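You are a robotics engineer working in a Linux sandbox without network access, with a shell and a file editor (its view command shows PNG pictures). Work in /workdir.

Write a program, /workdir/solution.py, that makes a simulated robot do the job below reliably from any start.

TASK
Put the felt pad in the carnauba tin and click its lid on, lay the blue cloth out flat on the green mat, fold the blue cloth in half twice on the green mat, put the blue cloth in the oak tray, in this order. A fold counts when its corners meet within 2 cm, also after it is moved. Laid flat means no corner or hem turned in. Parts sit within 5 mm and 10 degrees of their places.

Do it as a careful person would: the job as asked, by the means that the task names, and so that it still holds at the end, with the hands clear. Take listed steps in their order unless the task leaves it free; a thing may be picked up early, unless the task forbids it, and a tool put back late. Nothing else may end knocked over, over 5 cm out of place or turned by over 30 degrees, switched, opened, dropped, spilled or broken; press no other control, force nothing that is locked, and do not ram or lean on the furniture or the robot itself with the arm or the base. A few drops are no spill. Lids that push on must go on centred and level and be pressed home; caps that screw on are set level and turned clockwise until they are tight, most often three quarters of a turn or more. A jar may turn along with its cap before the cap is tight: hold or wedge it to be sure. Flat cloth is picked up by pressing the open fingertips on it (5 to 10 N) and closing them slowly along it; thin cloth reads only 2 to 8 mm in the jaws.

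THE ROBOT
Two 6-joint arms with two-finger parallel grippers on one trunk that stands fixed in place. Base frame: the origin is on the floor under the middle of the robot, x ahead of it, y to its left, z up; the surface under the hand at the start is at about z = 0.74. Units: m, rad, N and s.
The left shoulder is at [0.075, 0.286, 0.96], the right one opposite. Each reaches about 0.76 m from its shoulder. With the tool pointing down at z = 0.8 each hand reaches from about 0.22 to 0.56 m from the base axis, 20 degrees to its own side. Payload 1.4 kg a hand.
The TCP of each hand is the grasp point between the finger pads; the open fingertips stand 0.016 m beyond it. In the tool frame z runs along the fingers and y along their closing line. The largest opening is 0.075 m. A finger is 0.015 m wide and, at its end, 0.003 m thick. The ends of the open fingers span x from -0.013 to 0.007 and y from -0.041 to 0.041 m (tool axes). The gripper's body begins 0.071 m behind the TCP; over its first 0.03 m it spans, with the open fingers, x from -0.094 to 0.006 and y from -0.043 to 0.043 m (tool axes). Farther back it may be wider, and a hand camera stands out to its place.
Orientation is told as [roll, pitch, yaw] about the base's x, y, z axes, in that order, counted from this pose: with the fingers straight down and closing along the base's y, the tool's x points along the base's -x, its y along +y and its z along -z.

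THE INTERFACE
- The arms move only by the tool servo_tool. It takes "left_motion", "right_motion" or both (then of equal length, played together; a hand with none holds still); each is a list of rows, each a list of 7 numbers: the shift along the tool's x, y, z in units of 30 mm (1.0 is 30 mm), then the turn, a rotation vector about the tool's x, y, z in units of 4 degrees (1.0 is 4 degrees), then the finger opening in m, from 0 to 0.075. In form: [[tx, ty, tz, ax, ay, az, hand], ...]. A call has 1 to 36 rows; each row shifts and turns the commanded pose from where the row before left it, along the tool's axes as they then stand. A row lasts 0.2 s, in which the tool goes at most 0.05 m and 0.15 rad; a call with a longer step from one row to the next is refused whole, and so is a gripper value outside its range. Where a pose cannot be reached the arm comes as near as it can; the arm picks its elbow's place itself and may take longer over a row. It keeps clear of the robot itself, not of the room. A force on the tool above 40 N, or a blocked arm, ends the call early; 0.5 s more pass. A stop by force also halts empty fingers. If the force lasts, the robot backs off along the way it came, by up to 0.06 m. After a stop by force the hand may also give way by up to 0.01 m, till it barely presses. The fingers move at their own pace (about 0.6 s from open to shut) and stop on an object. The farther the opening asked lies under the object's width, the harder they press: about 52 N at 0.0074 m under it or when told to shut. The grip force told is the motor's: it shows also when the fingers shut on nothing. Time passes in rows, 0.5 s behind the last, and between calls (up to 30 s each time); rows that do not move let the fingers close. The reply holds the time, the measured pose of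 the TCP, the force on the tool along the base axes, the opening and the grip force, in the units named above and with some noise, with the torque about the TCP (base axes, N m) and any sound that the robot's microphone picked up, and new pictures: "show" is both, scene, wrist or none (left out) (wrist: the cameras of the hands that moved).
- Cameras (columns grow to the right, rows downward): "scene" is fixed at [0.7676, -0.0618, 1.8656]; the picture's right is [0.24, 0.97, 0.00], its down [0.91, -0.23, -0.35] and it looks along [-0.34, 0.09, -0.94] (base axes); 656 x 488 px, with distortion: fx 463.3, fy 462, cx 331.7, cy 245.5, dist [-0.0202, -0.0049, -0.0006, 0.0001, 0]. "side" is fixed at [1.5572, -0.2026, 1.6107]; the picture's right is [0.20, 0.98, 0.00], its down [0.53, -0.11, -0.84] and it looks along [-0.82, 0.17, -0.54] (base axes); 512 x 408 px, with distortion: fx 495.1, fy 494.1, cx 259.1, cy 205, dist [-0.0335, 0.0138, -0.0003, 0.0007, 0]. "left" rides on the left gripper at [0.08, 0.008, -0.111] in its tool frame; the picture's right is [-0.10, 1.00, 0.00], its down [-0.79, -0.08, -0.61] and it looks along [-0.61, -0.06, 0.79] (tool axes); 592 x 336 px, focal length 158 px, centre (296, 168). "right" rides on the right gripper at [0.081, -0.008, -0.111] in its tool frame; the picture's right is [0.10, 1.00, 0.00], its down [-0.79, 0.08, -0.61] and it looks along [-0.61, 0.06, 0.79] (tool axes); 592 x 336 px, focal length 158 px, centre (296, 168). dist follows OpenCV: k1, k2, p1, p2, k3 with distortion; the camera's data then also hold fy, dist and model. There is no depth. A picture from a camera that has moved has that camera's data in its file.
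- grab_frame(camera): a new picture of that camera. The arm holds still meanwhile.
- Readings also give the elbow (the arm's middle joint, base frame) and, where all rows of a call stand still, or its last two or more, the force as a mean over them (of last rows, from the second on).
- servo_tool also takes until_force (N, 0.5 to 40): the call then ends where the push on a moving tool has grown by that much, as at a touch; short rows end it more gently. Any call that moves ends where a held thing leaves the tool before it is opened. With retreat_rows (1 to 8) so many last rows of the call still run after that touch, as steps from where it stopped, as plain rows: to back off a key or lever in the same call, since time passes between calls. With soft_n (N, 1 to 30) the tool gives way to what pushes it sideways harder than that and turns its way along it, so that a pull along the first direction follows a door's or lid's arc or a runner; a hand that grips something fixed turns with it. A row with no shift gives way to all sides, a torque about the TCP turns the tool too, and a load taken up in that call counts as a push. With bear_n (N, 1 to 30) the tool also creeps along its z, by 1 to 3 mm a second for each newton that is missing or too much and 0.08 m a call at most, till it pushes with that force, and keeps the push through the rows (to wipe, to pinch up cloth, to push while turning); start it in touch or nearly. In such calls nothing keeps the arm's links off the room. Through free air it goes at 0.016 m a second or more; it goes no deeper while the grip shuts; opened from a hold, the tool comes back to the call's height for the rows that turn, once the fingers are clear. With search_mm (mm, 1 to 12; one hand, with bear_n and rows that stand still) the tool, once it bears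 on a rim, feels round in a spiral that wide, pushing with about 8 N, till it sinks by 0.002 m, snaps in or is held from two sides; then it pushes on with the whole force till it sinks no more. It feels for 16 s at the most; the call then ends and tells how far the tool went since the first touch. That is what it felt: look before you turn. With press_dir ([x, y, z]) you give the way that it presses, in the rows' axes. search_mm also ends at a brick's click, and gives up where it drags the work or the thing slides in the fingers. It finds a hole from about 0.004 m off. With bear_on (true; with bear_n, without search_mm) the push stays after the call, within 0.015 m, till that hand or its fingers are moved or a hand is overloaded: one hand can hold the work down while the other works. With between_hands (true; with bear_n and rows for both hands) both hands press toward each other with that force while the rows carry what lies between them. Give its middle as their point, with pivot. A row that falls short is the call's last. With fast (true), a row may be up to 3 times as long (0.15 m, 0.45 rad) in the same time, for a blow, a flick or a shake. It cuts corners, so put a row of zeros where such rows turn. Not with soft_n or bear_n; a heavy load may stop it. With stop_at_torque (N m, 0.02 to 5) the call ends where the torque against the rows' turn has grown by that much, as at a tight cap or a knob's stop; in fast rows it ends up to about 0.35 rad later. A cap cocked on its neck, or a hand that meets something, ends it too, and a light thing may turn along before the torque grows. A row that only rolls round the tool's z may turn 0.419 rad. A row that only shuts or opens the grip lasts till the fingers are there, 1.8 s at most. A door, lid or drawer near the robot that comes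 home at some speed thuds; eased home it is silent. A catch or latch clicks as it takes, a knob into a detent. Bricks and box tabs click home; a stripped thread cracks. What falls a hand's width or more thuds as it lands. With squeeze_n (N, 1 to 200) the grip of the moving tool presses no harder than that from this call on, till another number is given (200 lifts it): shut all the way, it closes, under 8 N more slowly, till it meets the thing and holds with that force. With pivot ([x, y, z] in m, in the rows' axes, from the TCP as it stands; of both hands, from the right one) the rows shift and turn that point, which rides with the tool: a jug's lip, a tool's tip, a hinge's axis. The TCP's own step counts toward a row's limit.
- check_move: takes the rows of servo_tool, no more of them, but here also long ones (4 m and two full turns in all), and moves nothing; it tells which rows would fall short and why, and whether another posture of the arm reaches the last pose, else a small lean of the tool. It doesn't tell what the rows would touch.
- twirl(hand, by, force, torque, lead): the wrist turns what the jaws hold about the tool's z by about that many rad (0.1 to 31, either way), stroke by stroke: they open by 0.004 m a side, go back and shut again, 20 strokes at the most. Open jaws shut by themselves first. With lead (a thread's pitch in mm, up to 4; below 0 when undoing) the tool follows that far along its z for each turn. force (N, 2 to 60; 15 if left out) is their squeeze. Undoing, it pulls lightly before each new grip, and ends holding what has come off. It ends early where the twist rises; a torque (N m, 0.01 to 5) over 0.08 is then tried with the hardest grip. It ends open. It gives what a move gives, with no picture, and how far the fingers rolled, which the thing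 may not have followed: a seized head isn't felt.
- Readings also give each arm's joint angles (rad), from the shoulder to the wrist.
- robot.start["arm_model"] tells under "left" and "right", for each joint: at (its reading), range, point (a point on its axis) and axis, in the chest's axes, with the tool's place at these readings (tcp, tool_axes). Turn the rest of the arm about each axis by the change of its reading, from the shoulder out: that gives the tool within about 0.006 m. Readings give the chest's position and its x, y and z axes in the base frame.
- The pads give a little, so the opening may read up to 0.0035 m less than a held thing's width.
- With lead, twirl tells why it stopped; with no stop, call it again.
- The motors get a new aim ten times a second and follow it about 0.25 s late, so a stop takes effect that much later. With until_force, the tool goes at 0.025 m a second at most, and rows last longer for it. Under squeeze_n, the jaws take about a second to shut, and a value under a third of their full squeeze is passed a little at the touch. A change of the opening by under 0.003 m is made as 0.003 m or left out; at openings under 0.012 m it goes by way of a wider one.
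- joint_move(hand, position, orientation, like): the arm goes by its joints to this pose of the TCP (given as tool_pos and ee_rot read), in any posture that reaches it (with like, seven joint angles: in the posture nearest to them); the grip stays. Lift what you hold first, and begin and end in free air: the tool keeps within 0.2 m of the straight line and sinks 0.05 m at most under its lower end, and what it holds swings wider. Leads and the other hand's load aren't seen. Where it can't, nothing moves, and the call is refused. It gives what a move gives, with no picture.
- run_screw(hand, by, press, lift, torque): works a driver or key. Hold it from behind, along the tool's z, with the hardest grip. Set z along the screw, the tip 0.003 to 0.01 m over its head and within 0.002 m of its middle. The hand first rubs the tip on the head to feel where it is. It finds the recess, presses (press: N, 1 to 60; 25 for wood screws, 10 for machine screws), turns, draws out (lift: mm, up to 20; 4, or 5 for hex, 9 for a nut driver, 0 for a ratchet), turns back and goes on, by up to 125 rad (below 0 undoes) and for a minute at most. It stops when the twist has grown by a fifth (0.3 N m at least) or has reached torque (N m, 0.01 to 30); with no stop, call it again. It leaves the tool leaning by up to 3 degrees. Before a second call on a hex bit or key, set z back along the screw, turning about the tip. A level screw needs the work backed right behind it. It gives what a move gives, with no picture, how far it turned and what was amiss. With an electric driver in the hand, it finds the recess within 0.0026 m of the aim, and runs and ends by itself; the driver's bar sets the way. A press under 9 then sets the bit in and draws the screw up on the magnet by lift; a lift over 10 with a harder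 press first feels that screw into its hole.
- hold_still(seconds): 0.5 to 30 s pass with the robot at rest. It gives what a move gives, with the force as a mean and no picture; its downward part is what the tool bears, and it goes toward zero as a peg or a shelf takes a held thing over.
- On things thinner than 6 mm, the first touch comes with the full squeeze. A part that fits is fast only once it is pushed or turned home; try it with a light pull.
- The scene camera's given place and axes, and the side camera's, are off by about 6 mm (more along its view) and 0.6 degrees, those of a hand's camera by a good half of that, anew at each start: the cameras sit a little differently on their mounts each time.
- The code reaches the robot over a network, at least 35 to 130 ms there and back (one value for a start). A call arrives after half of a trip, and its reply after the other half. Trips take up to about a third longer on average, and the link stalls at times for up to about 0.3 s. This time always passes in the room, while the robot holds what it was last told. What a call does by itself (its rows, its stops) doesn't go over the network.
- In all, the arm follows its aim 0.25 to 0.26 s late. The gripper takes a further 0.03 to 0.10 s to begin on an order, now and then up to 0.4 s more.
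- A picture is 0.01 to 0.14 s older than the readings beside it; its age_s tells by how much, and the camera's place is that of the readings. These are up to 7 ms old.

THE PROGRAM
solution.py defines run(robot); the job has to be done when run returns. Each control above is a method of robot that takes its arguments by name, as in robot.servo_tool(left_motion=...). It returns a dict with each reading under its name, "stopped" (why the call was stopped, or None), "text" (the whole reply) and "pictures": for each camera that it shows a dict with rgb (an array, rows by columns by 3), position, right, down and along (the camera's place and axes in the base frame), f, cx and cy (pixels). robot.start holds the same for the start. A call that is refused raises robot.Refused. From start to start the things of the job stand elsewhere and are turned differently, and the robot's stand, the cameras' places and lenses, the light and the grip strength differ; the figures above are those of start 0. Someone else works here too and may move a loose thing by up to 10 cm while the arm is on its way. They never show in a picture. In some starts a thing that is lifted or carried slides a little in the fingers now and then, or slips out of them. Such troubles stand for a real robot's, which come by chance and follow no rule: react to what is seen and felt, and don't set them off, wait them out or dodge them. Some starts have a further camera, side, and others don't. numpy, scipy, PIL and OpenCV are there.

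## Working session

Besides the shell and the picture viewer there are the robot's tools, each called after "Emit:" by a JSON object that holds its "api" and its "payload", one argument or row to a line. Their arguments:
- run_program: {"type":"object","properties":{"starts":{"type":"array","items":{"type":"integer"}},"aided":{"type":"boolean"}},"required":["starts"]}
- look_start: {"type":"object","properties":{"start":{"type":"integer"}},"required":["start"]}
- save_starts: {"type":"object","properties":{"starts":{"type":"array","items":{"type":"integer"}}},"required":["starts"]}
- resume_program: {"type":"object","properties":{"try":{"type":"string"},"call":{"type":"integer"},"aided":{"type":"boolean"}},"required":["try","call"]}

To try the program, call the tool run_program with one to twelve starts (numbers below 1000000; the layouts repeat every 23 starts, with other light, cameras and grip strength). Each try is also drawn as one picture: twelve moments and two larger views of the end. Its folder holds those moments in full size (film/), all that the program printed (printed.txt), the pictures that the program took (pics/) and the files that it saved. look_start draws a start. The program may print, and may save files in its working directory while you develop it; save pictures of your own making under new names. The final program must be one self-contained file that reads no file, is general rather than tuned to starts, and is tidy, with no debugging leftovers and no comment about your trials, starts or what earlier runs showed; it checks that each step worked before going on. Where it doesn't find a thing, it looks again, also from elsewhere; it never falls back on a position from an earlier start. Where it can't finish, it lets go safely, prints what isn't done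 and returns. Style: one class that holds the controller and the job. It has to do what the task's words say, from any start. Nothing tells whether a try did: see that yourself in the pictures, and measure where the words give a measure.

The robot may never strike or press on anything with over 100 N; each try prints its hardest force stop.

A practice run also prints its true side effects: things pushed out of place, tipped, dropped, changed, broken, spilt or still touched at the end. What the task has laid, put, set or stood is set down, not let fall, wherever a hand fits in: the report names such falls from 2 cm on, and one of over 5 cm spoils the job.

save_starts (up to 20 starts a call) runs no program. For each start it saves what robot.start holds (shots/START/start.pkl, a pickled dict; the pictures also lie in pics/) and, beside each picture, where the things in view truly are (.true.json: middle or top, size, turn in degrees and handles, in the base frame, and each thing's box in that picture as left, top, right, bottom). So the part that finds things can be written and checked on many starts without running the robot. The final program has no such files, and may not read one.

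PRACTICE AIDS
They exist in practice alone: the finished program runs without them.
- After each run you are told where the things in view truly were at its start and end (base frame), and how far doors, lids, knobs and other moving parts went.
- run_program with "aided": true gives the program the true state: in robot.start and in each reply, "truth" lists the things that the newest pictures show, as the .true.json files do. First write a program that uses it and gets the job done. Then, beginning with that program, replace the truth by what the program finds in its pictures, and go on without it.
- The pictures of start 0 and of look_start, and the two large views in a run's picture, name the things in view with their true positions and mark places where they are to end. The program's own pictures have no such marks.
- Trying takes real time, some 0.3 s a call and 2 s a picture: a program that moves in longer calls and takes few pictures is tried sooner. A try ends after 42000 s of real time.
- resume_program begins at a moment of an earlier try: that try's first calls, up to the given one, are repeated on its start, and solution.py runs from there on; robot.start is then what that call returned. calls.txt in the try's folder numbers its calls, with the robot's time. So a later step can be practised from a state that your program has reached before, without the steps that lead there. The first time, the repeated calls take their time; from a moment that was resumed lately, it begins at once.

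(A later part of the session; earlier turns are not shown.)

```bash
cd /workdir && wc -l src/*.py dev/full.py dev/harness.py && cat src/70_cloth.py
```

```text
   66 src/10_head.py
  218 src/20_geom.py
  152 src/30_vision.py
   96 src/40_tray_vision.py
  138 src/42_cloth_vision.py
  243 src/50_ctrl.py
  246 src/60_tray.py
  474 src/70_cloth.py
    3 src/90_tail.py
   67 dev/full.py
   66 dev/harness.py
 1769 total
    # ------------------------------------------------------------ handling cloth

    def see_cloth(self):
        for _ in range(3):
            self.park()
            self.scene = self.look("scene")
            outline = cloth_outline(self.scene, self.mat)
            if outline is not None:
                return outline
        raise RuntimeError("the blue cloth was not found")

    def sweep(self, *stations, **options):
        """Takes hands through stations, each of which gives every hand's pose."""
        return self.move({hand: [station[hand] for station in stations] for hand in stations[0]}, **options)

    def grip_at(self, hand, tip, inset=INSET, lean=0.1):
        """The pose on the bench that closes as nearly across a tip of the cloth as the arm allows, or None."""
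        point = tip.place + inset * tip.inward
        point = at_height(point, level_at(self.tray, point))
        facing = outward(hand, point)
        twist = wrapped(bearing(tip.inward) - facing, np.pi) if tip.yaw is None else wrapped(tip.yaw - facing)
        for share in np.linspace(1, 0, 21):
            pose = self.reaching(hand, point, lean, facing + share * twist)
            if pose is not None:
                return pose
        return None

    def arms_clear(self, *stations):
        """Whether the arms keep clear of each other in these stations, with a finger's width to spare."""
        motions = {}
        with suppress(RuntimeError, self.robot.Refused):
            for hand, side in SIDE.items():
                poses = [self.as_read(hand, self.nearest_to(hand, shifted(each[hand], [0, -0.01 * side, 0])))
                         for each in stations]
                motions[hand + "_motion"] = [row_between(*step, OPEN) for step in zip([self.aim[hand]] + poses, poses)]
            return "other arm" not in self.robot.check_move(**motions)["text"]
        return False

    def hover(self, grips, opening):
        """Brings the hands, from outside, to just above their grips; tells whether they got there."""
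        middle = np.mean([pose[:3, 3] for pose in grips.values()], axis=0)
        apart = {hand: shifted(pose, 0.05 * UP + (0.12 - min(length(pose[:3, 3] - middle), 0.12))
                               * unit(pose[:3, 3] - middle)) for hand, pose in grips.items()}
        there = all(length(self.tip(hand) - pose[:3, 3]) < 0.04 for hand, pose in grips.items())
        if not (there or self.travel(apart, opening=opening, height=TABLE + 0.08)):
            return False
        self.sweep(raised(grips, 0.019), opening=opening)
        self.settle(raised(grips, 0.016), within=0.002, tries=2)
        self.grips.update(grips)
        return True

    def rake(self, grips, force, opening, drift=(0, 0)):
        """Presses the open fingers on the cloth and closes them slowly along it; gives where the hands end.

        They move on with the drift (a unit vector) so that the leading finger stays in its place.
        """
        closing = self.opening[next(iter(grips))] - opening
        ends = {hand: shifted(pose, at_height(drift, 0) * closing / 2) for hand, pose in grips.items()}
        self.sweep(grips, pressed(grips, force), rows=2)
        self.sweep(pressed(ends, force), opening=opening, rows=int(closing / 0.0059), squeeze_n=200)
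        return ends

    def tighten(self, hands, force):
        """Shuts the fingers step by step, only until they hold so hard: a crushed tuck does not fall open again."""
        for opening in (0.008, 0.0048, 0.0016):
            loose = [hand for hand in hands if self.squeeze(hand) < force and self.opening[hand] > opening + 0.003]
            if loose:
                self.sweep(dict.fromkeys(loose), opening=opening)

    def nip(self, grips, force, drift):
        """Rakes up a tuck of cloth and lifts it."""
        grips = self.rake(grips, force, 0.008, drift)
        self.tighten(grips, 7)
        self.sweep(raised(grips, 0.002))
        self.tighten(grips, 3)
        self.sweep(raised(grips, 0.02), rows=2)

    def pinch(self, tips, inset=INSET, opening=PINCH, lean=0.1, drift=(0, 0)):
        """Pinches the cloth up at each hand's tip, deeper and wider where that fails; tells whether all hold."""
        for more in (0.0, 0.005, 0.012):
            grips = {hand: self.grip_at(hand, tip, inset + more, lean) for hand, tip in tips.items()
                     if not (more and self.holding(hand))}
            if not grips or any(pose is None for pose in grips.values()):
                break
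            if not self.hover(grips, min(opening + 2 * more, WIDE_PINCH)):
                break
            self.nip(grips, 6.5 + 200 * more, drift)
        return self.holding(*tips)

    def holding(self, *hands):
        return all(0.0008 < self.width(hand) < 0.025 and self.squeeze(hand) > 0.6 for hand in hands)

    def let_go(self, *hands, opening=PINCH):
        self.sweep(dict.fromkeys(hands), opening=opening)
        self.withdraw(*hands)

    def set_down(self, *hands, opening=PINCH):
        """Lets go of the cloth; where a carry ended early, only after lowering it onto the bench."""
        for hand in hands:
            x, y, height = self.tip(hand) - TABLE * UP
            if height > 0.03 and self.holding(hand):
                place = [np.clip(x, self.mat[0] - 0.05, 0.58), max(y, self.mat[1] - 0.05)]
                self.carry([{hand: placed(self.pose(hand), at_height(place, TABLE + up))} for up in (height, 0.015)])
        self.let_go(*hands, opening=opening)

    def withdraw(self, *hands):
        self.sweep({hand: shifted(self.aimed(hand), 0.02 * UP - 0.03 * self.aimed(hand)[:3, 2]) for hand in hands},
                   speed=0.12)

    def carry(self, stations, speed=0.2):
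        """Takes hands smoothly through stations, as nearly as they reach; tells whether all still hold."""
        steps = []
        for first, second in zip([{hand: self.aimed(hand) for hand in stations[0]}] + stations, stations):
            count = max(rows_between(first[hand], second[hand], 0.95 * speed) for hand in first)
            steps += [{hand: self.nearest_to(hand, blend(first[hand], second[hand], (row + 1) / count))
                       for hand in first} for row in range(count)]
        return self.sweep(*steps, speed=speed, calm=True) and self.holding(*stations[0])

    def lined_up(self, middle, angle, gap, height, tilt=0.0):
        """A station for both hands on such a line, set against it as at the pinch, then tilted about it."""
        station, change = {}, angle - line_between(self.grips)[1]
        for hand, side in SIDE.items():
            yaw = yaw_of(self.grips[hand])
            pose = tilted(turned(self.grips[hand], np.clip(yaw + change, -2.2, 2.2) - yaw), angle - np.pi / 2, tilt)
            station[hand] = placed(pose, at_height(middle + side * gap / 2 * heading(angle), TABLE + height))
        return station

    def hoisting(self, middle, gap, height):
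        """Stations that lift what both hands hold until it hangs, and bring them abreast."""
        first_middle, first_angle, _ = line_between(self.grips)
        return [self.lined_up(first_middle + moved * (middle - first_middle),
                              first_angle + swung * wrapped(np.pi / 2 - first_angle), gap, height)
                for moved, swung in ((0.4, 0.3), (0.7, 0.7), (1.0, 1.0))]

    def stretch(self):
        """Draws the hands apart until the cloth between them is taut; tells how far apart that is."""
        for _ in range(10):
            self.sweep({hand: shifted(self.aimed(hand), [0, 0.015 * side, 0]) for hand, side in SIDE.items()}, rows=2)
            gap = self.tip("left")[1] - self.tip("right")[1]
            if self.aimed("left")[1, 3] - self.aimed("right")[1, 3] - gap > 0.014 or not self.holding(*SIDE):
                break
        return gap

    def hang_out(self, tips):
        """Lifts the cloth by the first of the tips in reach and draws it out, so that its farthest corner trails."""
        x, y = self.spot[0] - 0.02, max(self.mat[1] - 0.09, -0.15)
        for hand, tip in product(SIDE, tips):
            if self.grip_at(hand, tip) is not None:
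                if self.pinch({hand: tip}):
                    way = [(np.clip(y, tip.place[1] - 0.2, tip.place[1] + 0.1), 0.47), (y, 0.47), (y + 0.08, 0.4),
                           (y + 0.4, 0.06), (y + 0.48, 0.01)]
                    self.carry([{hand: leaning([x, across, TABLE + height], -0.6 * SIDE[hand], 0.1)}
                                for across, height in way])
                return self.set_down(hand)
        raise RuntimeError("the cloth lies out of reach")

    def laying(self, way, start, end):
        """Places and heights through which to lay hanging cloth down this way, along x from start to end."""
        span = np.clip(start, max(0.26, self.mat[0] - MAT / 2 - 0.02), 0.73) - end[0]
        return [(end + [np.clip(span, -to_go, to_go), 0], height) for to_go, height in way]

    def lay_out(self, tips, way):
        """Lifts the cloth by two tips, stretches it and lays it down along the way."""
        if self.pinch(tips):
            gap = max(line_between(self.grips)[2] - 0.035, 0.16)
            if self.carry(self.hoisting(way[0][0], gap, way[0][1] + 0.015)):
                gap = self.stretch() - 0.012
            self.carry([self.lined_up(place, np.pi / 2, gap, height) for place, height in way], 0.16)
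        self.set_down(*SIDE)

    def lay_way(self, tips, inward, on_mat):
        """The way to lay the cloth by these tips, toward the robot or away from it; None if the arms cannot."""
        self.grips = {hand: self.grip_at(hand, tip) for hand, tip in tips.items()}
        if any(pose is None for pose in self.grips.values()):
            return None
        if on_mat:
            far, across = min(self.mat[0] + 0.04, max(0.48, self.spot[0])) + 0.147, self.spot[1]
        else:
            far, across = max(0.64, self.mat[0] + 0.11), max(0, self.mat[1] + 0.08)
        way = self.laying(LAYING, 1.0 * inward, np.array([self.spot[0] - 0.147 if inward else far, across]))
        gap = max(line_between(self.grips)[2] - 0.035, 0.16)
        stations = [raised(self.grips, 0.08), self.grips, *self.hoisting(way[0][0], gap, way[0][1])]
        return way if self.arms_clear(*stations, self.lined_up(way[-1][0], np.pi / 2, gap, 0.02)) else None

    def plan_lay(self, outline, spent, turn_over):
        """The best tips that both hands can lay the cloth out by and the way to lay it, or None."""
        for flaws, tips, beyond in pairs_of(outline, spent):
            for tips in tips, {hand: tip._replace(yaw=outward(hand, tip.place)) for hand, tip in tips.items()}:
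                way = self.lay_way(tips, beyond != turn_over, flaws < 0.1 and spread_of(outline) > 0.55)
                if way is not None:
                    return tips, way
        return None

    def stroke(self, hand, start, end, force, pin):
        """Slides one slanting finger over the cloth like a shovel, which opens a curled hem; the other hand pins it."""
        way, facing, other = bearing(end - start), outward(hand, start), OTHER[hand]
        slant = tilted(leaning(start, facing + wrapped(way + np.pi / 2 - facing, np.pi), 0.1), way, 0.7)
        poses = []
        for point in np.linspace(start, end, 8):
            pose = self.nearest_to(hand, placed(slant, point + at_height(0.017 * heading(way), 0.014)))
            poses.append(placed(pose, at_height(pose[:3, 3], point[2] + (PINCH / 2 + 0.003) * abs(pose[2, 1]))))
        back = self.aimed(hand), self.aimed(other)
        self.go(other, shifted(pin, 0.04 * UP), opening=WIDE_PINCH, rows=2)
        self.go(other, pin, pushing(other, pin, -10 * UP), speed=0.1, rows=2)
        self.go(hand, shifted(poses[0], 0.04 * UP), shifted(poses[0], 0.012 * UP), opening=PINCH)
        self.go(hand, *(pushing(hand, pose, -force * UP) for pose in poses), speed=0.06)
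        self.go(hand, shifted(poses[-1], 0.04 * UP), back[0])
        self.go(other, pin, shifted(pin, 0.04 * UP), back[1])

    def smooth(self, outline, left, right):
        """Strokes two opposite corners open, one after the other, then presses on both and draws them outward."""
        corners, short = four_corners(outline)[0], dict(zip(SIDE, shortfalls(outline)[[left, right]]))
        tips = {"left": corner_tip(corners, left), "right": corner_tip(corners, right)}
        grips = {hand: self.grip_at(hand, tip) for hand, tip in tips.items()}
        if any(pose is None for pose in grips.values()) or not self.travel(raised(grips, 0.04)):
            return
        for hand, other in OTHER.items():
            pin, tip = self.grip_at(other, tips[other], 2 * short[other] + 0.06), tips[hand]
            if short[hand] > 0.009 and pin is not None:
                ends = tip.place + np.outer([2 * short[hand] + 0.025, -0.01], tip.inward)
                self.stroke(hand, *at_height(ends, TABLE + 0.003), 2, pin)
        self.sweep(raised(grips, 0.02), opening=0.0, rows=3)
        self.settle(raised(grips, 0.02), within=0.003, tries=1)
        out = {hand: at_height(-tip.inward, 0) for hand, tip in tips.items()}
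        self.sweep(grips, pressed(grips, 4),
                   *({hand: pushing(hand, shifted(pose, far * out[hand]), pull * out[hand] - 4 * UP)
                      for hand, pose in grips.items()} for far, pull in ((0.015, 2), (0.006, 0))), rows=3)
        self.sweep(raised({hand: self.pose(hand) for hand in SIDE}, 0.04))

    def dress(self, outline):
        """Smooths the open cloth, from its bluntest corner on, for as long as that helps; gives its outline."""
        diagonals = [(2, 0), (3, 1)] * 3
        history = [1.0, 1.0]
        for left, right in diagonals[shortfalls(outline).argmax() % 2:]:
            history.append(misshape(outline, (CLOTH, CLOTH)))
            if not is_open(outline) or history[-1] < 0.0045 or history[-1] > history[-3] - 0.004:
                break
            self.smooth(outline, left, right)
            outline = self.see_cloth()
        return outline

    def flatten(self):
        """Lays the cloth out again and again, by the best corners that show, until it lies flat on the mat.

        A corner that stroking does not open is turned under: then the next lay turns the cloth over.
        """
        outline, spent, tries = self.see_cloth(), [], 0
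        for attempt in range(40):
            turn_over = is_open(outline) and shortfalls(outline).max() > 0.01
            if turn_over:
                spent = [four_corners(outline)[0][shortfalls(outline).argmax()]]
            worth_laying = is_open(outline) or (tries < 4 and (attempt or spread_of(outline) > 0.45))
            plan = self.plan_lay(outline, spent, turn_over) if worth_laying else None
            if plan is None:
                self.hang_out(sorted(tips_of(outline), key=lambda tip: 0.1 * near_any(tip, spent)
                                     - length(tip.place - outline.mean(axis=0))))
                spent, tries = [self.tip("left")[:2]], 0
            else:
                self.lay_out(*plan)
                spent, tries = [self.tip(hand)[:2] for hand in SIDE], tries + 1
            outline = self.dress(self.see_cloth())
            corners = four_corners(outline)[0]
            if misshape(outline, (CLOTH, CLOTH)) <= 0.007 and abs(into_frame(self.mat, corners)).max() < MAT / 2:
                return corners
        raise RuntimeError("the cloth would not lie flat")

    def halve(self, corners):
        """Lifts the cloth by its middle line, so that the halves hang together, and lays them down."""
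        tips = halving_line(self.scene, corners)
        grips = {hand: self.grip_at(hand, tip, 0.018) for hand, tip in tips.items()}
        if any(pose is None for pose in grips.values()) or not self.hover(grips, WIDE_PINCH):
            raise RuntimeError("the middle of the cloth is out of reach")
        if self.pinch({hand: halving_line(self.look(hand), corners)[hand] for hand in SIDE}, 0.018, WIDE_PINCH):
            middle, _, gap = line_between(self.grips)
            way = self.laying(HALVING, 1.0, np.array([max(0.37, self.mat[0] - 0.17), middle[1]]))
            if self.carry(self.hoisting(way[0][0], gap + 0.004, way[0][1] + 0.025)):
                self.carry([self.lined_up(place, np.pi / 2, gap + 0.004, height, 0.7) for place, height in way], 0.12)
        self.set_down(*SIDE, opening=0.024)

    def swivel(self, corners, goal):
        """Presses on two opposite corners of the halved cloth and turns it on the mat, till its fold lies on the right."""
        middle, angle = corners.mean(axis=0), np.pi / 2 - bearing(corners[1:3].mean(axis=0) - corners.mean(axis=0))
        tips = {"left": corner_tip(corners, 2), "right": corner_tip(corners, 0)}
        stations, bearing_down = [], []
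        for part in np.linspace(0, 1, 21):
            frame = np.r_[middle + part * (goal - middle), part * angle]
            points = {hand: from_frame(frame, tip.place + 0.045 * tip.inward - middle) for hand, tip in tips.items()}
            stations.append({hand: self.nearest_to(hand, leaning(at_height(point, TABLE + 0.003),
                                                                 frame[2] - 0.8 - 0.5 * SIDE[hand], 0.0))
                             for hand, point in points.items()})
            bearing_down.append({hand: pushing(hand, pose, at_height(unit(points[hand] - frame[:2]), -6))
                                 for hand, pose in stations[-1].items()})
        self.travel(raised(stations[0], 0.025), opening=0.0)
        self.sweep(stations[0], bearing_down[0], rows=2)
        self.sweep(*bearing_down, speed=0.1)
        self.sweep(stations[-1], raised(stations[-1], 0.04))
        self.park("left")

    def fold_over(self, corners, opening=0.05):
        """Takes the near end of the halved cloth by both corners, lays it on the far end and strokes its hem out."""
        along = unit(corners[1] + corners[2] - corners[0] - corners[3])
        across = {hand: heading(bearing(along) - side * np.pi / 2) for hand, side in SIDE.items()}
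        tuck = opening - 0.005

        def tips_at(places):
            return {hand: Tip(place + (tuck - opening / 2) * along, np.pi, across[hand], bearing(across[hand]))
                    for hand, place in zip(SIDE, places)}

        def close_up(*indices):
            return [outer_corners(self.look(hand), corner_tip(corners, index), TABLE + 0.004).mean(axis=0)
                    for hand, index in zip(SIDE, indices)]

        def station(back, height, lean=0.45):
            return {hand: self.nearest_to(hand, leaning(at_height(end - back * along + 0.016 * across[hand], TABLE + height),
                                                        bearing(across[hand]), lean)) for hand, end in zip(SIDE, ends)}

        grips = {hand: self.grip_at(hand, tip, 0.018, 0.45) for hand, tip in tips_at(corners[[3, 0]]).items()}
        if any(pose is None for pose in grips.values()) or not self.hover(grips, opening):
            raise RuntimeError("the end of the cloth is out of reach")
        ends = corners[[2, 1]]
        if not (self.pinch(tips_at(close_up(3, 0)), 0.018, opening, 0.45, along)
                and self.carry([station(0.26, 0.05), station(0.21, 0.07), station(0.15, 0.07)], 0.1)):
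            raise RuntimeError("the end of the cloth would not stay in the fingers")
        ends = close_up(2, 1)
        self.carry([station(tuck + 0.012, 0.035), station(tuck, 0.018)], 0.1)
        self.settle(station(tuck, 0.018), 0.002, 2)
        self.sweep(dict.fromkeys(SIDE), opening=opening + 0.006, rows=3)
        self.sweep(station(tuck, 0.06))
        self.sweep({hand: shifted(self.aimed(hand), at_height(-0.03 * across[hand], 0)) for hand in SIDE})
        for hand in ("right", "left"):
            start, end = (station(back, 0.007)[hand][:3, 3] for back in (tuck + 0.02, -0.012))
            self.stroke(hand, start, end, 0, station(0.1, 0.004, 0.65)[OTHER[hand]])

    def steer(self, places, angle):
        """Presses the open fingers on the folded cloth and slides it through the places, turning it on the first leg."""
        places = np.concatenate([np.linspace(first, second, 16) for first, second in zip(places, places[1:])])
        yaw = (outward("right", places[0]) + outward("right", places[-1]) - angle) / 2
        poses = [self.reaching("right", at_height(place, level_at(self.tray, place) + 0.006),
                               yaw=yaw + angle * min(step / 15, 1)) for step, place in enumerate(places)]
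        if all(pose is not None for pose in poses) and self.travel({"right": shifted(poses[0], 0.025 * UP)}, opening=OPEN):
            self.go("right", poses[0], pushing("right", poses[0], -6 * UP), rows=2)
            self.go("right", *(pushing("right", pose, -6 * UP) for pose in poses), speed=0.1, rest=1)
            self.go("right", shifted(self.pose("right"), 0.04 * UP))

    def see_square(self, opening):
        """Finds the folded cloth, whose open corner lies at about this bearing from its middle."""
        outline = self.see_cloth()
        if misshape(outline, (CLOTH / 2, CLOTH / 2)) > 0.03:
            raise RuntimeError("the cloth is not folded square")
        corners = four_corners(outline)[0]
        corners = np.roll(corners, -np.argmax(corners @ heading(opening)), axis=0)
        level = level_at(self.tray, corners.mean(axis=0))
        ends = outer_corners(self.scene, corner_tip(corners, 0), level + 0.004)
        tip = Tip(ends.mean(axis=0), np.pi / 2, unit(corners[2] - ends.mean(axis=0)))
        neat, top = top_corner(self.scene, corners, level + 0.008)
        self.square = Square(corners, tip, max(length(ends[0] - ends[1]), *length(ends - top)), neat)

    def check_square(self):
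        if self.square.apart > 0.02 or self.square.neat < 0.72:
            raise RuntimeError("the corners of the cloth do not meet")

    def gather(self, tip, toward):
        """Shuts the fingers on the open corner from beside it, which brings the four corners together.

        The hand is turned to suit a way toward that place. Gives its pose.
        """
        place = tip.place + 0.015 * tip.inward
        facing = outward("right", (place + toward) / 2)
        grip = self.grip_at("right", tip._replace(yaw=facing + wrapped(bearing(tip.inward) - facing, np.pi)), 0.015, 0.0)
        if grip is None:
            raise RuntimeError("the corner of the cloth is out of reach")
        self.hover({"right": grip}, OPEN)
        self.rake({"right": grip}, 3, 0.014)
        self.go("right", shifted(grip, 0.001 * UP))
        self.tighten(["right"], 3)
        return grip

    def tow(self, tip, way):
        """Draws the folded cloth by its open corner through (place, height) of the way, then pats the corner down."""
        grip = self.gather(tip, way[-1][0])
        self.carry([{"right": placed(grip, at_height(*step))} for step in way], 0.08)
        self.go("right", None, opening=0.04)
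        place = self.tip("right")[:2] - 0.007 * tip.inward
        pat = self.nearest_to("right", placed(grip, at_height(place, level_at(self.tray, place) + 0.008)))
        inside = shifted(pat, at_height(0.04 * tip.inward, 0.004))
        self.go("right", shifted(pat, 0.035 * UP))
        self.go("right", shifted(inside, 0.03 * UP), opening=0.008, rows=3)
        self.go("right", inside, pat, pushing("right", pat, -3 * UP), speed=0.06, rows=2)
        self.go("right", shifted(pat, 0.04 * UP))

    def line_up(self):
        """Slides and turns the folded cloth, a little at a time, until it points at the tray's corner."""
        way = self.tray[2] + self.entry
        start = self.tray[:2] + RUN_UP * heading(way)
        for _ in range(7):
            middle, opening = self.square.corners.mean(axis=0), bearing(-self.square.tip.inward)
            angle = wrapped(way + np.pi - opening)
            if abs(angle) < 0.1 and length(middle - start) < 0.015:
                break
            goal = start if abs(angle) < 1.15 else (middle + start) / 2
            angle = np.clip(angle, -1.15, 1.15)
            self.steer([middle, [goal[0], max(middle[1], goal[1])], goal], angle)
            self.see_square(opening + 0.6 * angle)

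    # ------------------------------------------------------------ the job

    def fold_twice(self, corners):
        self.halve(corners)
        outline = self.see_cloth()
        if misshape(outline, (CLOTH / 2, CLOTH)) > 0.016:
            raise RuntimeError("the first fold is crooked")
        self.swivel(four_corners(outline)[0], [self.spot[0], np.clip(0, self.mat[1] - 0.1, self.mat[1] + 0.1)])
        outline = self.see_cloth()
        if misshape(outline, (CLOTH, CLOTH / 2)) > 0.02:
            raise RuntimeError("the halved cloth would not turn")
        self.fold_over(four_corners(outline)[0])
        self.see_square(np.pi / 4)
        self.check_square()

    def stow_cloth(self):
        back = heading(self.tray[2] + self.entry)
        for _ in range(3):
            self.line_up()
            tip = self.square.tip
            self.tow(tip, [(tip.place + 0.015 * back, TABLE + 0.06), (self.tray[:2] + 0.05 * back, TABLE + 0.06),
                           (self.tray[:2] - 0.03 * back, TABLE + 0.04), (self.tray[:2] - 0.092 * back, TABLE + 0.014)])
            self.see_square(bearing(-back))
            if abs(into_frame(self.tray, self.square.corners)).max() < TRAY_OUTER:
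                return self.check_square()
        raise RuntimeError("the cloth would not go into the tray")

    def put_cloth_away(self):
        """Lays the cloth flat, folds it and stows it, from the beginning again where a step goes wrong."""
        for last in (False, False, False, False, True):
            self.see_tray(self.tray[:2])
            self.slide_tray(self.plan_bench())
            try:
                self.fold_twice(self.flatten())
                return self.stow_cloth()
            except (RuntimeError, self.robot.Refused):
                if last:
                    raise
                self.free_hands()

    def free_hands(self):
        held = [hand for hand in SIDE if self.squeeze(hand) > 1.5]
        if held and self.mat is not None:
            self.set_down(*held, opening=OPEN)

    def survey(self):
        self.calibrate()
        self.spot = np.clip([0.44, 0], self.mat[:2] - 0.035, self.mat[:2] + 0.03)
        self.see_tray(self.mat[:2] - [0, 0.33])
        self.home = self.tray

    def tidy_up(self):
        """Lets go of what is still held, slides the tray back to where it stood and takes the hands away."""
        self.free_hands()
        if self.home is not None:
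            self.see_tray(self.tray[:2])
            self.slide_tray(self.home)
        self.park()

    def run(self):
        steps = [(self.survey, "finding the things"), (self.put_pad_in_tin, "pad into the tin"),
                 (self.put_lid_on, "lid on the tin"), (self.put_cloth_away, "cloth flat, folded twice and in the tray")]
        for todo in (steps, [(self.tidy_up, "tray back in its place, hands clear")]):
            try:
                while todo:
                    todo[0][0]()
                    todo.pop(0)
            except (RuntimeError, self.robot.Refused) as trouble:
                print(f"Stopped: {trouble}. Not done: {'; '.join(name for _, name in todo)}.")
```

```bash
cd /workdir && cat dev/full.py && cat dev/harness.py
```

```text
from harness import *
def run_no(): return int(os.path.basename(os.getcwd())[:3])
def S(x): return str((np.asarray(x)*1000).round().astype(int).tolist()).replace(' ','')
def inside(*names): return next((f.name for f in traceback.extract_stack() if f.name in names),None)
def faults(v):
    t=v['truth']['blue cloth']
    if t.get('lies_open',0)<.7: return '%d%%'%(100*t.get('lies_open',0))
    o=cloth_outline(v,v['mat']); c,_=four_corners(o); T=to_world(v['mat'],v['truth'],t['own_corners']); s=''
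    for i in (0,3,1,2):
        k=length(T[:,:2]-c[i]).argmin(); d=length(T[k,:2]-c[i])*1000
        s+=('.' if d<16 else '%d%s'%(d,'u' if T[k,2]<TABLE+.0016 else 'o'))+('/' if i==3 else '')
    return '%d(%s)'%(1000*misshape(o,(CLOTH,CLOTH)),s)
class TimeUp(BaseException): pass
class Lab(Dev):
    cap=1e9
    def see_cloth(s):
        o=super().see_cloth(); s.before=s.corners(); did=s.__dict__.pop('did',None)
        if did in('f1','sw'): s.half(did,o)
        elif did: s.views[-1]['tag']=did; print('OFF',s.__dict__.pop('who','')+did+faults({**s.views[-1],**s.scene}))
        if s.robot.t>s.cap and inside('flatten'): raise Exception('cap')
        return o
    def plan_lay(s,o,sp,turn):
        p=super().plan_lay(o,sp,turn); s.did='U' if turn else 'a'; return p
    def hang_out(s,*a): s.did='H'; super().hang_out(*a)
    def smooth(s,*a): s.did='S'; super().smooth(*a)
    def halve(s,*a): s.did='f1'; super().halve(*a)
    def pinch(s,tips,*a):
        T=s.before[:,:2]; s.nips=0; r=super().pinch(tips,*a)
        s.who=''.join((lambda d:str(d.argmin()) if d.min()<.038 else '~' if d.min()<.07 else 'x')(length(T-s.grips[h][:2,3])) for h in tips if s.grips.get(h) is not None)+'+'*(s.nips-1)+'!'*(not r)
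        if inside('fold_over'): s.mark('nip')
        return r
    def nip(s,*a): s.nips+=1; super().nip(*a)
    def set_down(s,*h,**k):
        if inside('flatten') and not s.holding(*h): s.who=s.__dict__.get('who','')+'?'
        if inside('fold_over'): s.mark('swept')
        super().set_down(*h,**k)
    def swivel(s,*a): s.did='sw'; super().swivel(*a)
    def order(s): a=s.half0; o=np.lexsort((a[:,2],a[:,0]>a[:,0].mean())); return o[[2,3,1,0]]
    def fold_over(s,*a,**k): s.half0=s.before; super().fold_over(*a,**k)
    def settle(s,g,*a,**k):
        super().settle(g,*a,**k)
        if traceback.extract_stack()[-2].name=='fold_over': s.mark('laid')
    def mark(s,tag):
        s.look('left','ar'); s.views[-1]['label']=tag; t=s.corners()[s.order()]-s.tip('left')
        print('OFF',tag,S(t[2:] if tag=='nip' else t[:2,:2]),*(['w%.1f/%.0f'%(s.width(h)*1000,s.squeeze(h)) for h in SIDE] if tag=='laid' else []))
    def half(s,tag,o):
        s.views[-1]['tag']=tag; t=s.corners(); D=length(t[:,None]-t)
        pr=sorted([(a,b) if t[a,2]>t[b,2] else (b,a) for a in range(4) for b in range(a) if D[a,b]<.12],key=lambda p:-t[p[0],1])
        print('OFF',tag,'#%d'%s.robot.n,S([t[a]-t[b] for a,b in pr]) if tag=='f1' else '','m'+S(min(misshape(o,(CLOTH/2,CLOTH)),misshape(o,(CLOTH,CLOTH/2)))))
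    def see_square(s,a):
        try: super().see_square(a)
        finally: s.views[-1]['tag']='f2'
        _,tip,d=s.square; t=s.corners()[s.order()]; q=np.c_[into_frame(np.r_[t[0,:2],bearing(-tip.inward)-np.pi/4],t),t[:,2]-t[0,2]]
        print('OFF #%d'%s.robot.n,traceback.extract_stack()[-2].name[:2],'saw',S(d),'=%.0f'%(length(t[:,None]-t).max()*1000),S(q[1:]) if not inside('line_up') else '')
    def put_lid_on(s):
        super().put_lid_on(); print('OFF t%d'%s.robot.t,S(s.true('carnauba tin lid')-s.true('carnauba wax tin')))
    def fold_twice(s,c):
        print('OFF NL #%d t%d'%(s.robot.n,s.robot.t),'z'+S(s.corners()[:,2]-TABLE))
        try: return super().fold_twice(c)
        except RuntimeError as e: print('OFF',e); raise
    def stow_cloth(s): print('OFF STOW #%d'%s.robot.n); super().stow_cloth(); print('OFF DONE t%d'%s.robot.t)
class Once(Lab):
    def fold_cloth(s): s.slide_tray(s.plan_bench()); s.fold_twice(s.flatten())
class Cloth(Once):
    def put_pad_in_tin(s): pass
    def put_lid_on(s): pass
    def tidy_up(s): pass
import sys, os, time, pickle, copy, traceback, shutil, re
sys.path[:0]=['/workdir','/workdir/dev']
import job
from job import *
np.set_printoptions(precision=3,suppress=True,linewidth=220)
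class Spy:
    def __init__(s,robot): s.r=robot; s.start=robot.start; s.Refused=robot.Refused; s.n=0; s.truth={}; s.take(robot.start); s.job=None; s.states={}; s.t=robot.start.get('time_s',0)
    def take(s,r):
        for t in r.get('truth') or []: s.truth[t['name']+(' floor' if t['name']=='oak tray' and 'top' in t else '')]=t
    def __getattr__(s,name):
        def f(**kw):
            if s.job: s.states[s.n]={k:(v if k=='gripper' else copy.deepcopy(v)) for k,v in s.job.__dict__.items() if k not in('robot','views','scene')}
            t=time.time(); r=getattr(s.r,name)(**kw); s.n+=1; s.take(r)
            if name in('servo_tool','joint_move'):
                j=s.job; j.note(r); who=[f.name for f in traceback.extract_stack()[:-1] if f.name not in('play','move','go','travel')][-1]
                extra=[l for l in r['text'].split('\n') if 'reach' in l or not re.match(r'(left|right)[_ ]|time_s|chest|stopped in',l)]
                print(f"#{s.n} t{r['time_s']:.0f}+{r['time_s']-s.t:.1f} {who}",*[f"{h[0]}{j.tip(h)} F{np.round(r[h+'_wrist_force']).astype(int)} w{r[h+'_gripper_width']*1000:.1f} g{r[h+'_grasp_force']:.0f}" for h in SIDE if h+'_motion' in kw or kw.get('hand')==h],(r['stopped'] or '')[:175],*extra)
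                s.t=r['time_s']
            return r
        return f
class Dev(Job):
    def __init__(s,robot,state=None):
        spy=Spy(robot); s.views=[]
        if state is None: super().__init__(spy)
        else: s.__dict__.update(state); s.robot=spy
        spy.job=s
    def look(s,camera,tag=None):
        v=super().look(camera); tag=tag or traceback.extract_stack()[-2].name
        name=f'v/{s.robot.n:03d}_{camera}_{tag}.png'; os.makedirs('v',exist_ok=True); cv2.imwrite(name,v['rgb'][:,:,::-1].astype(np.uint8))
        s.views.append(dict({k:x for k,x in v.items() if k not in('rgb','grey','colour','blue')},name=name,n=s.robot.n,camera=camera,tag=tag,tint=s.tint[camera],truth=copy.deepcopy(s.robot.truth),mat=s.mat,tray=s.tray,hands={h:s.pose(h) for h in SIDE},widths={h:s.width(h) for h in SIDE}))
        return v
    def snap(s,tag,*cams):
        for c in cams:
            try: s.look(c,tag)
            except s.robot.Refused: pass
        if 'blue cloth' in s.robot.truth: print('   ',tag,s.corners().round(3).tolist(),s.robot.truth['blue cloth'].get('lies_open'),s.robot.truth['blue cloth']['top_z'])
    def w(s,p): return to_world(s.mat,s.robot.truth,p)
    def corners(s): return s.w(s.robot.truth['blue cloth']['own_corners'])
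    def true(s,name): return s.w(s.robot.truth[name]['centre'])
    def fit_arm(s,hand,views):
        t=time.process_time(); r=super().fit_arm(hand,views); print('fit',hand,'px',r,'cpu %.1f'%(time.process_time()-t),((s.errors[hand]-USUAL_ERRORS)/ERROR_SPREAD).round(1)); return r
def to_world(mat,truth,p):
    p=np.array(p,float); m=truth['green mat']['top']; p[...,:2]=from_frame(mat,p[...,:2]-m[:2]); return p
def start_no(): return int(re.search(r'start(\d+)',os.getcwd()).group(1))
def drive(robot,fn,resume=None,cls=Dev):
    out=sys.stdout; sys.stdout=open('log.txt','w',buffering=1); shutil.copy('/workdir/job.py','job_used.py'); t=time.time()
    j=cls(robot,state_at(*resume) if resume else None); msg=None
    if resume: j.robot.n=resume[1]
    try: msg=fn(j)
    except Exception as e: traceback.print_exc(file=sys.stdout); msg='EXC '+repr(e)
    finally:
        j.robot.states[j.robot.n]={k:v for k,v in j.__dict__.items() if k not in('robot','views','scene')}
        pickle.dump(j.views,open('views.pkl','wb')); pickle.dump(j.robot.states,open('states.pkl','wb')); print('RESULT',msg); sys.stdout=out
    print(msg or '','real %.0f cpu %.0f'%(time.time()-t,time.process_time()))
def views(run,pick=lambda v:True):
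    for v in pickle.load(open(f'/workdir/runs/{run}/views.pkl','rb')):
        if not pick(v): continue
        v['rgb']=cv2.imread(f'/workdir/runs/{run}/'+v['name'])[:,:,::-1].astype(np.float32); v['grey']=v['rgb'].mean(2)
        v['colour']=chroma(v['rgb'])-(v['tint'] if v['tint'] is not None else (-.15,-.22)); v['blue']=v['colour'][...,1]-v['colour'][...,0]
        yield v
def top(v,middle,reach,step=0.001,z=TABLE):
    return np.nan_to_num(sample(v['rgb'],project(v,at_height(grid(middle,reach,step),z))))[:,:,::-1].astype(np.uint8).copy()
def offline(run,n):
    j=Job.__new__(Job); j.__dict__.update(state_at(run,n)); return j
def state_at(run,n):
    S=pickle.load(open(f'/workdir/runs/{run}/states.pkl','rb')); return dict(dict(grips={}),**S[n])|dict(aim=S[n-1]['aim'],opening=S[n-1]['opening'])
```

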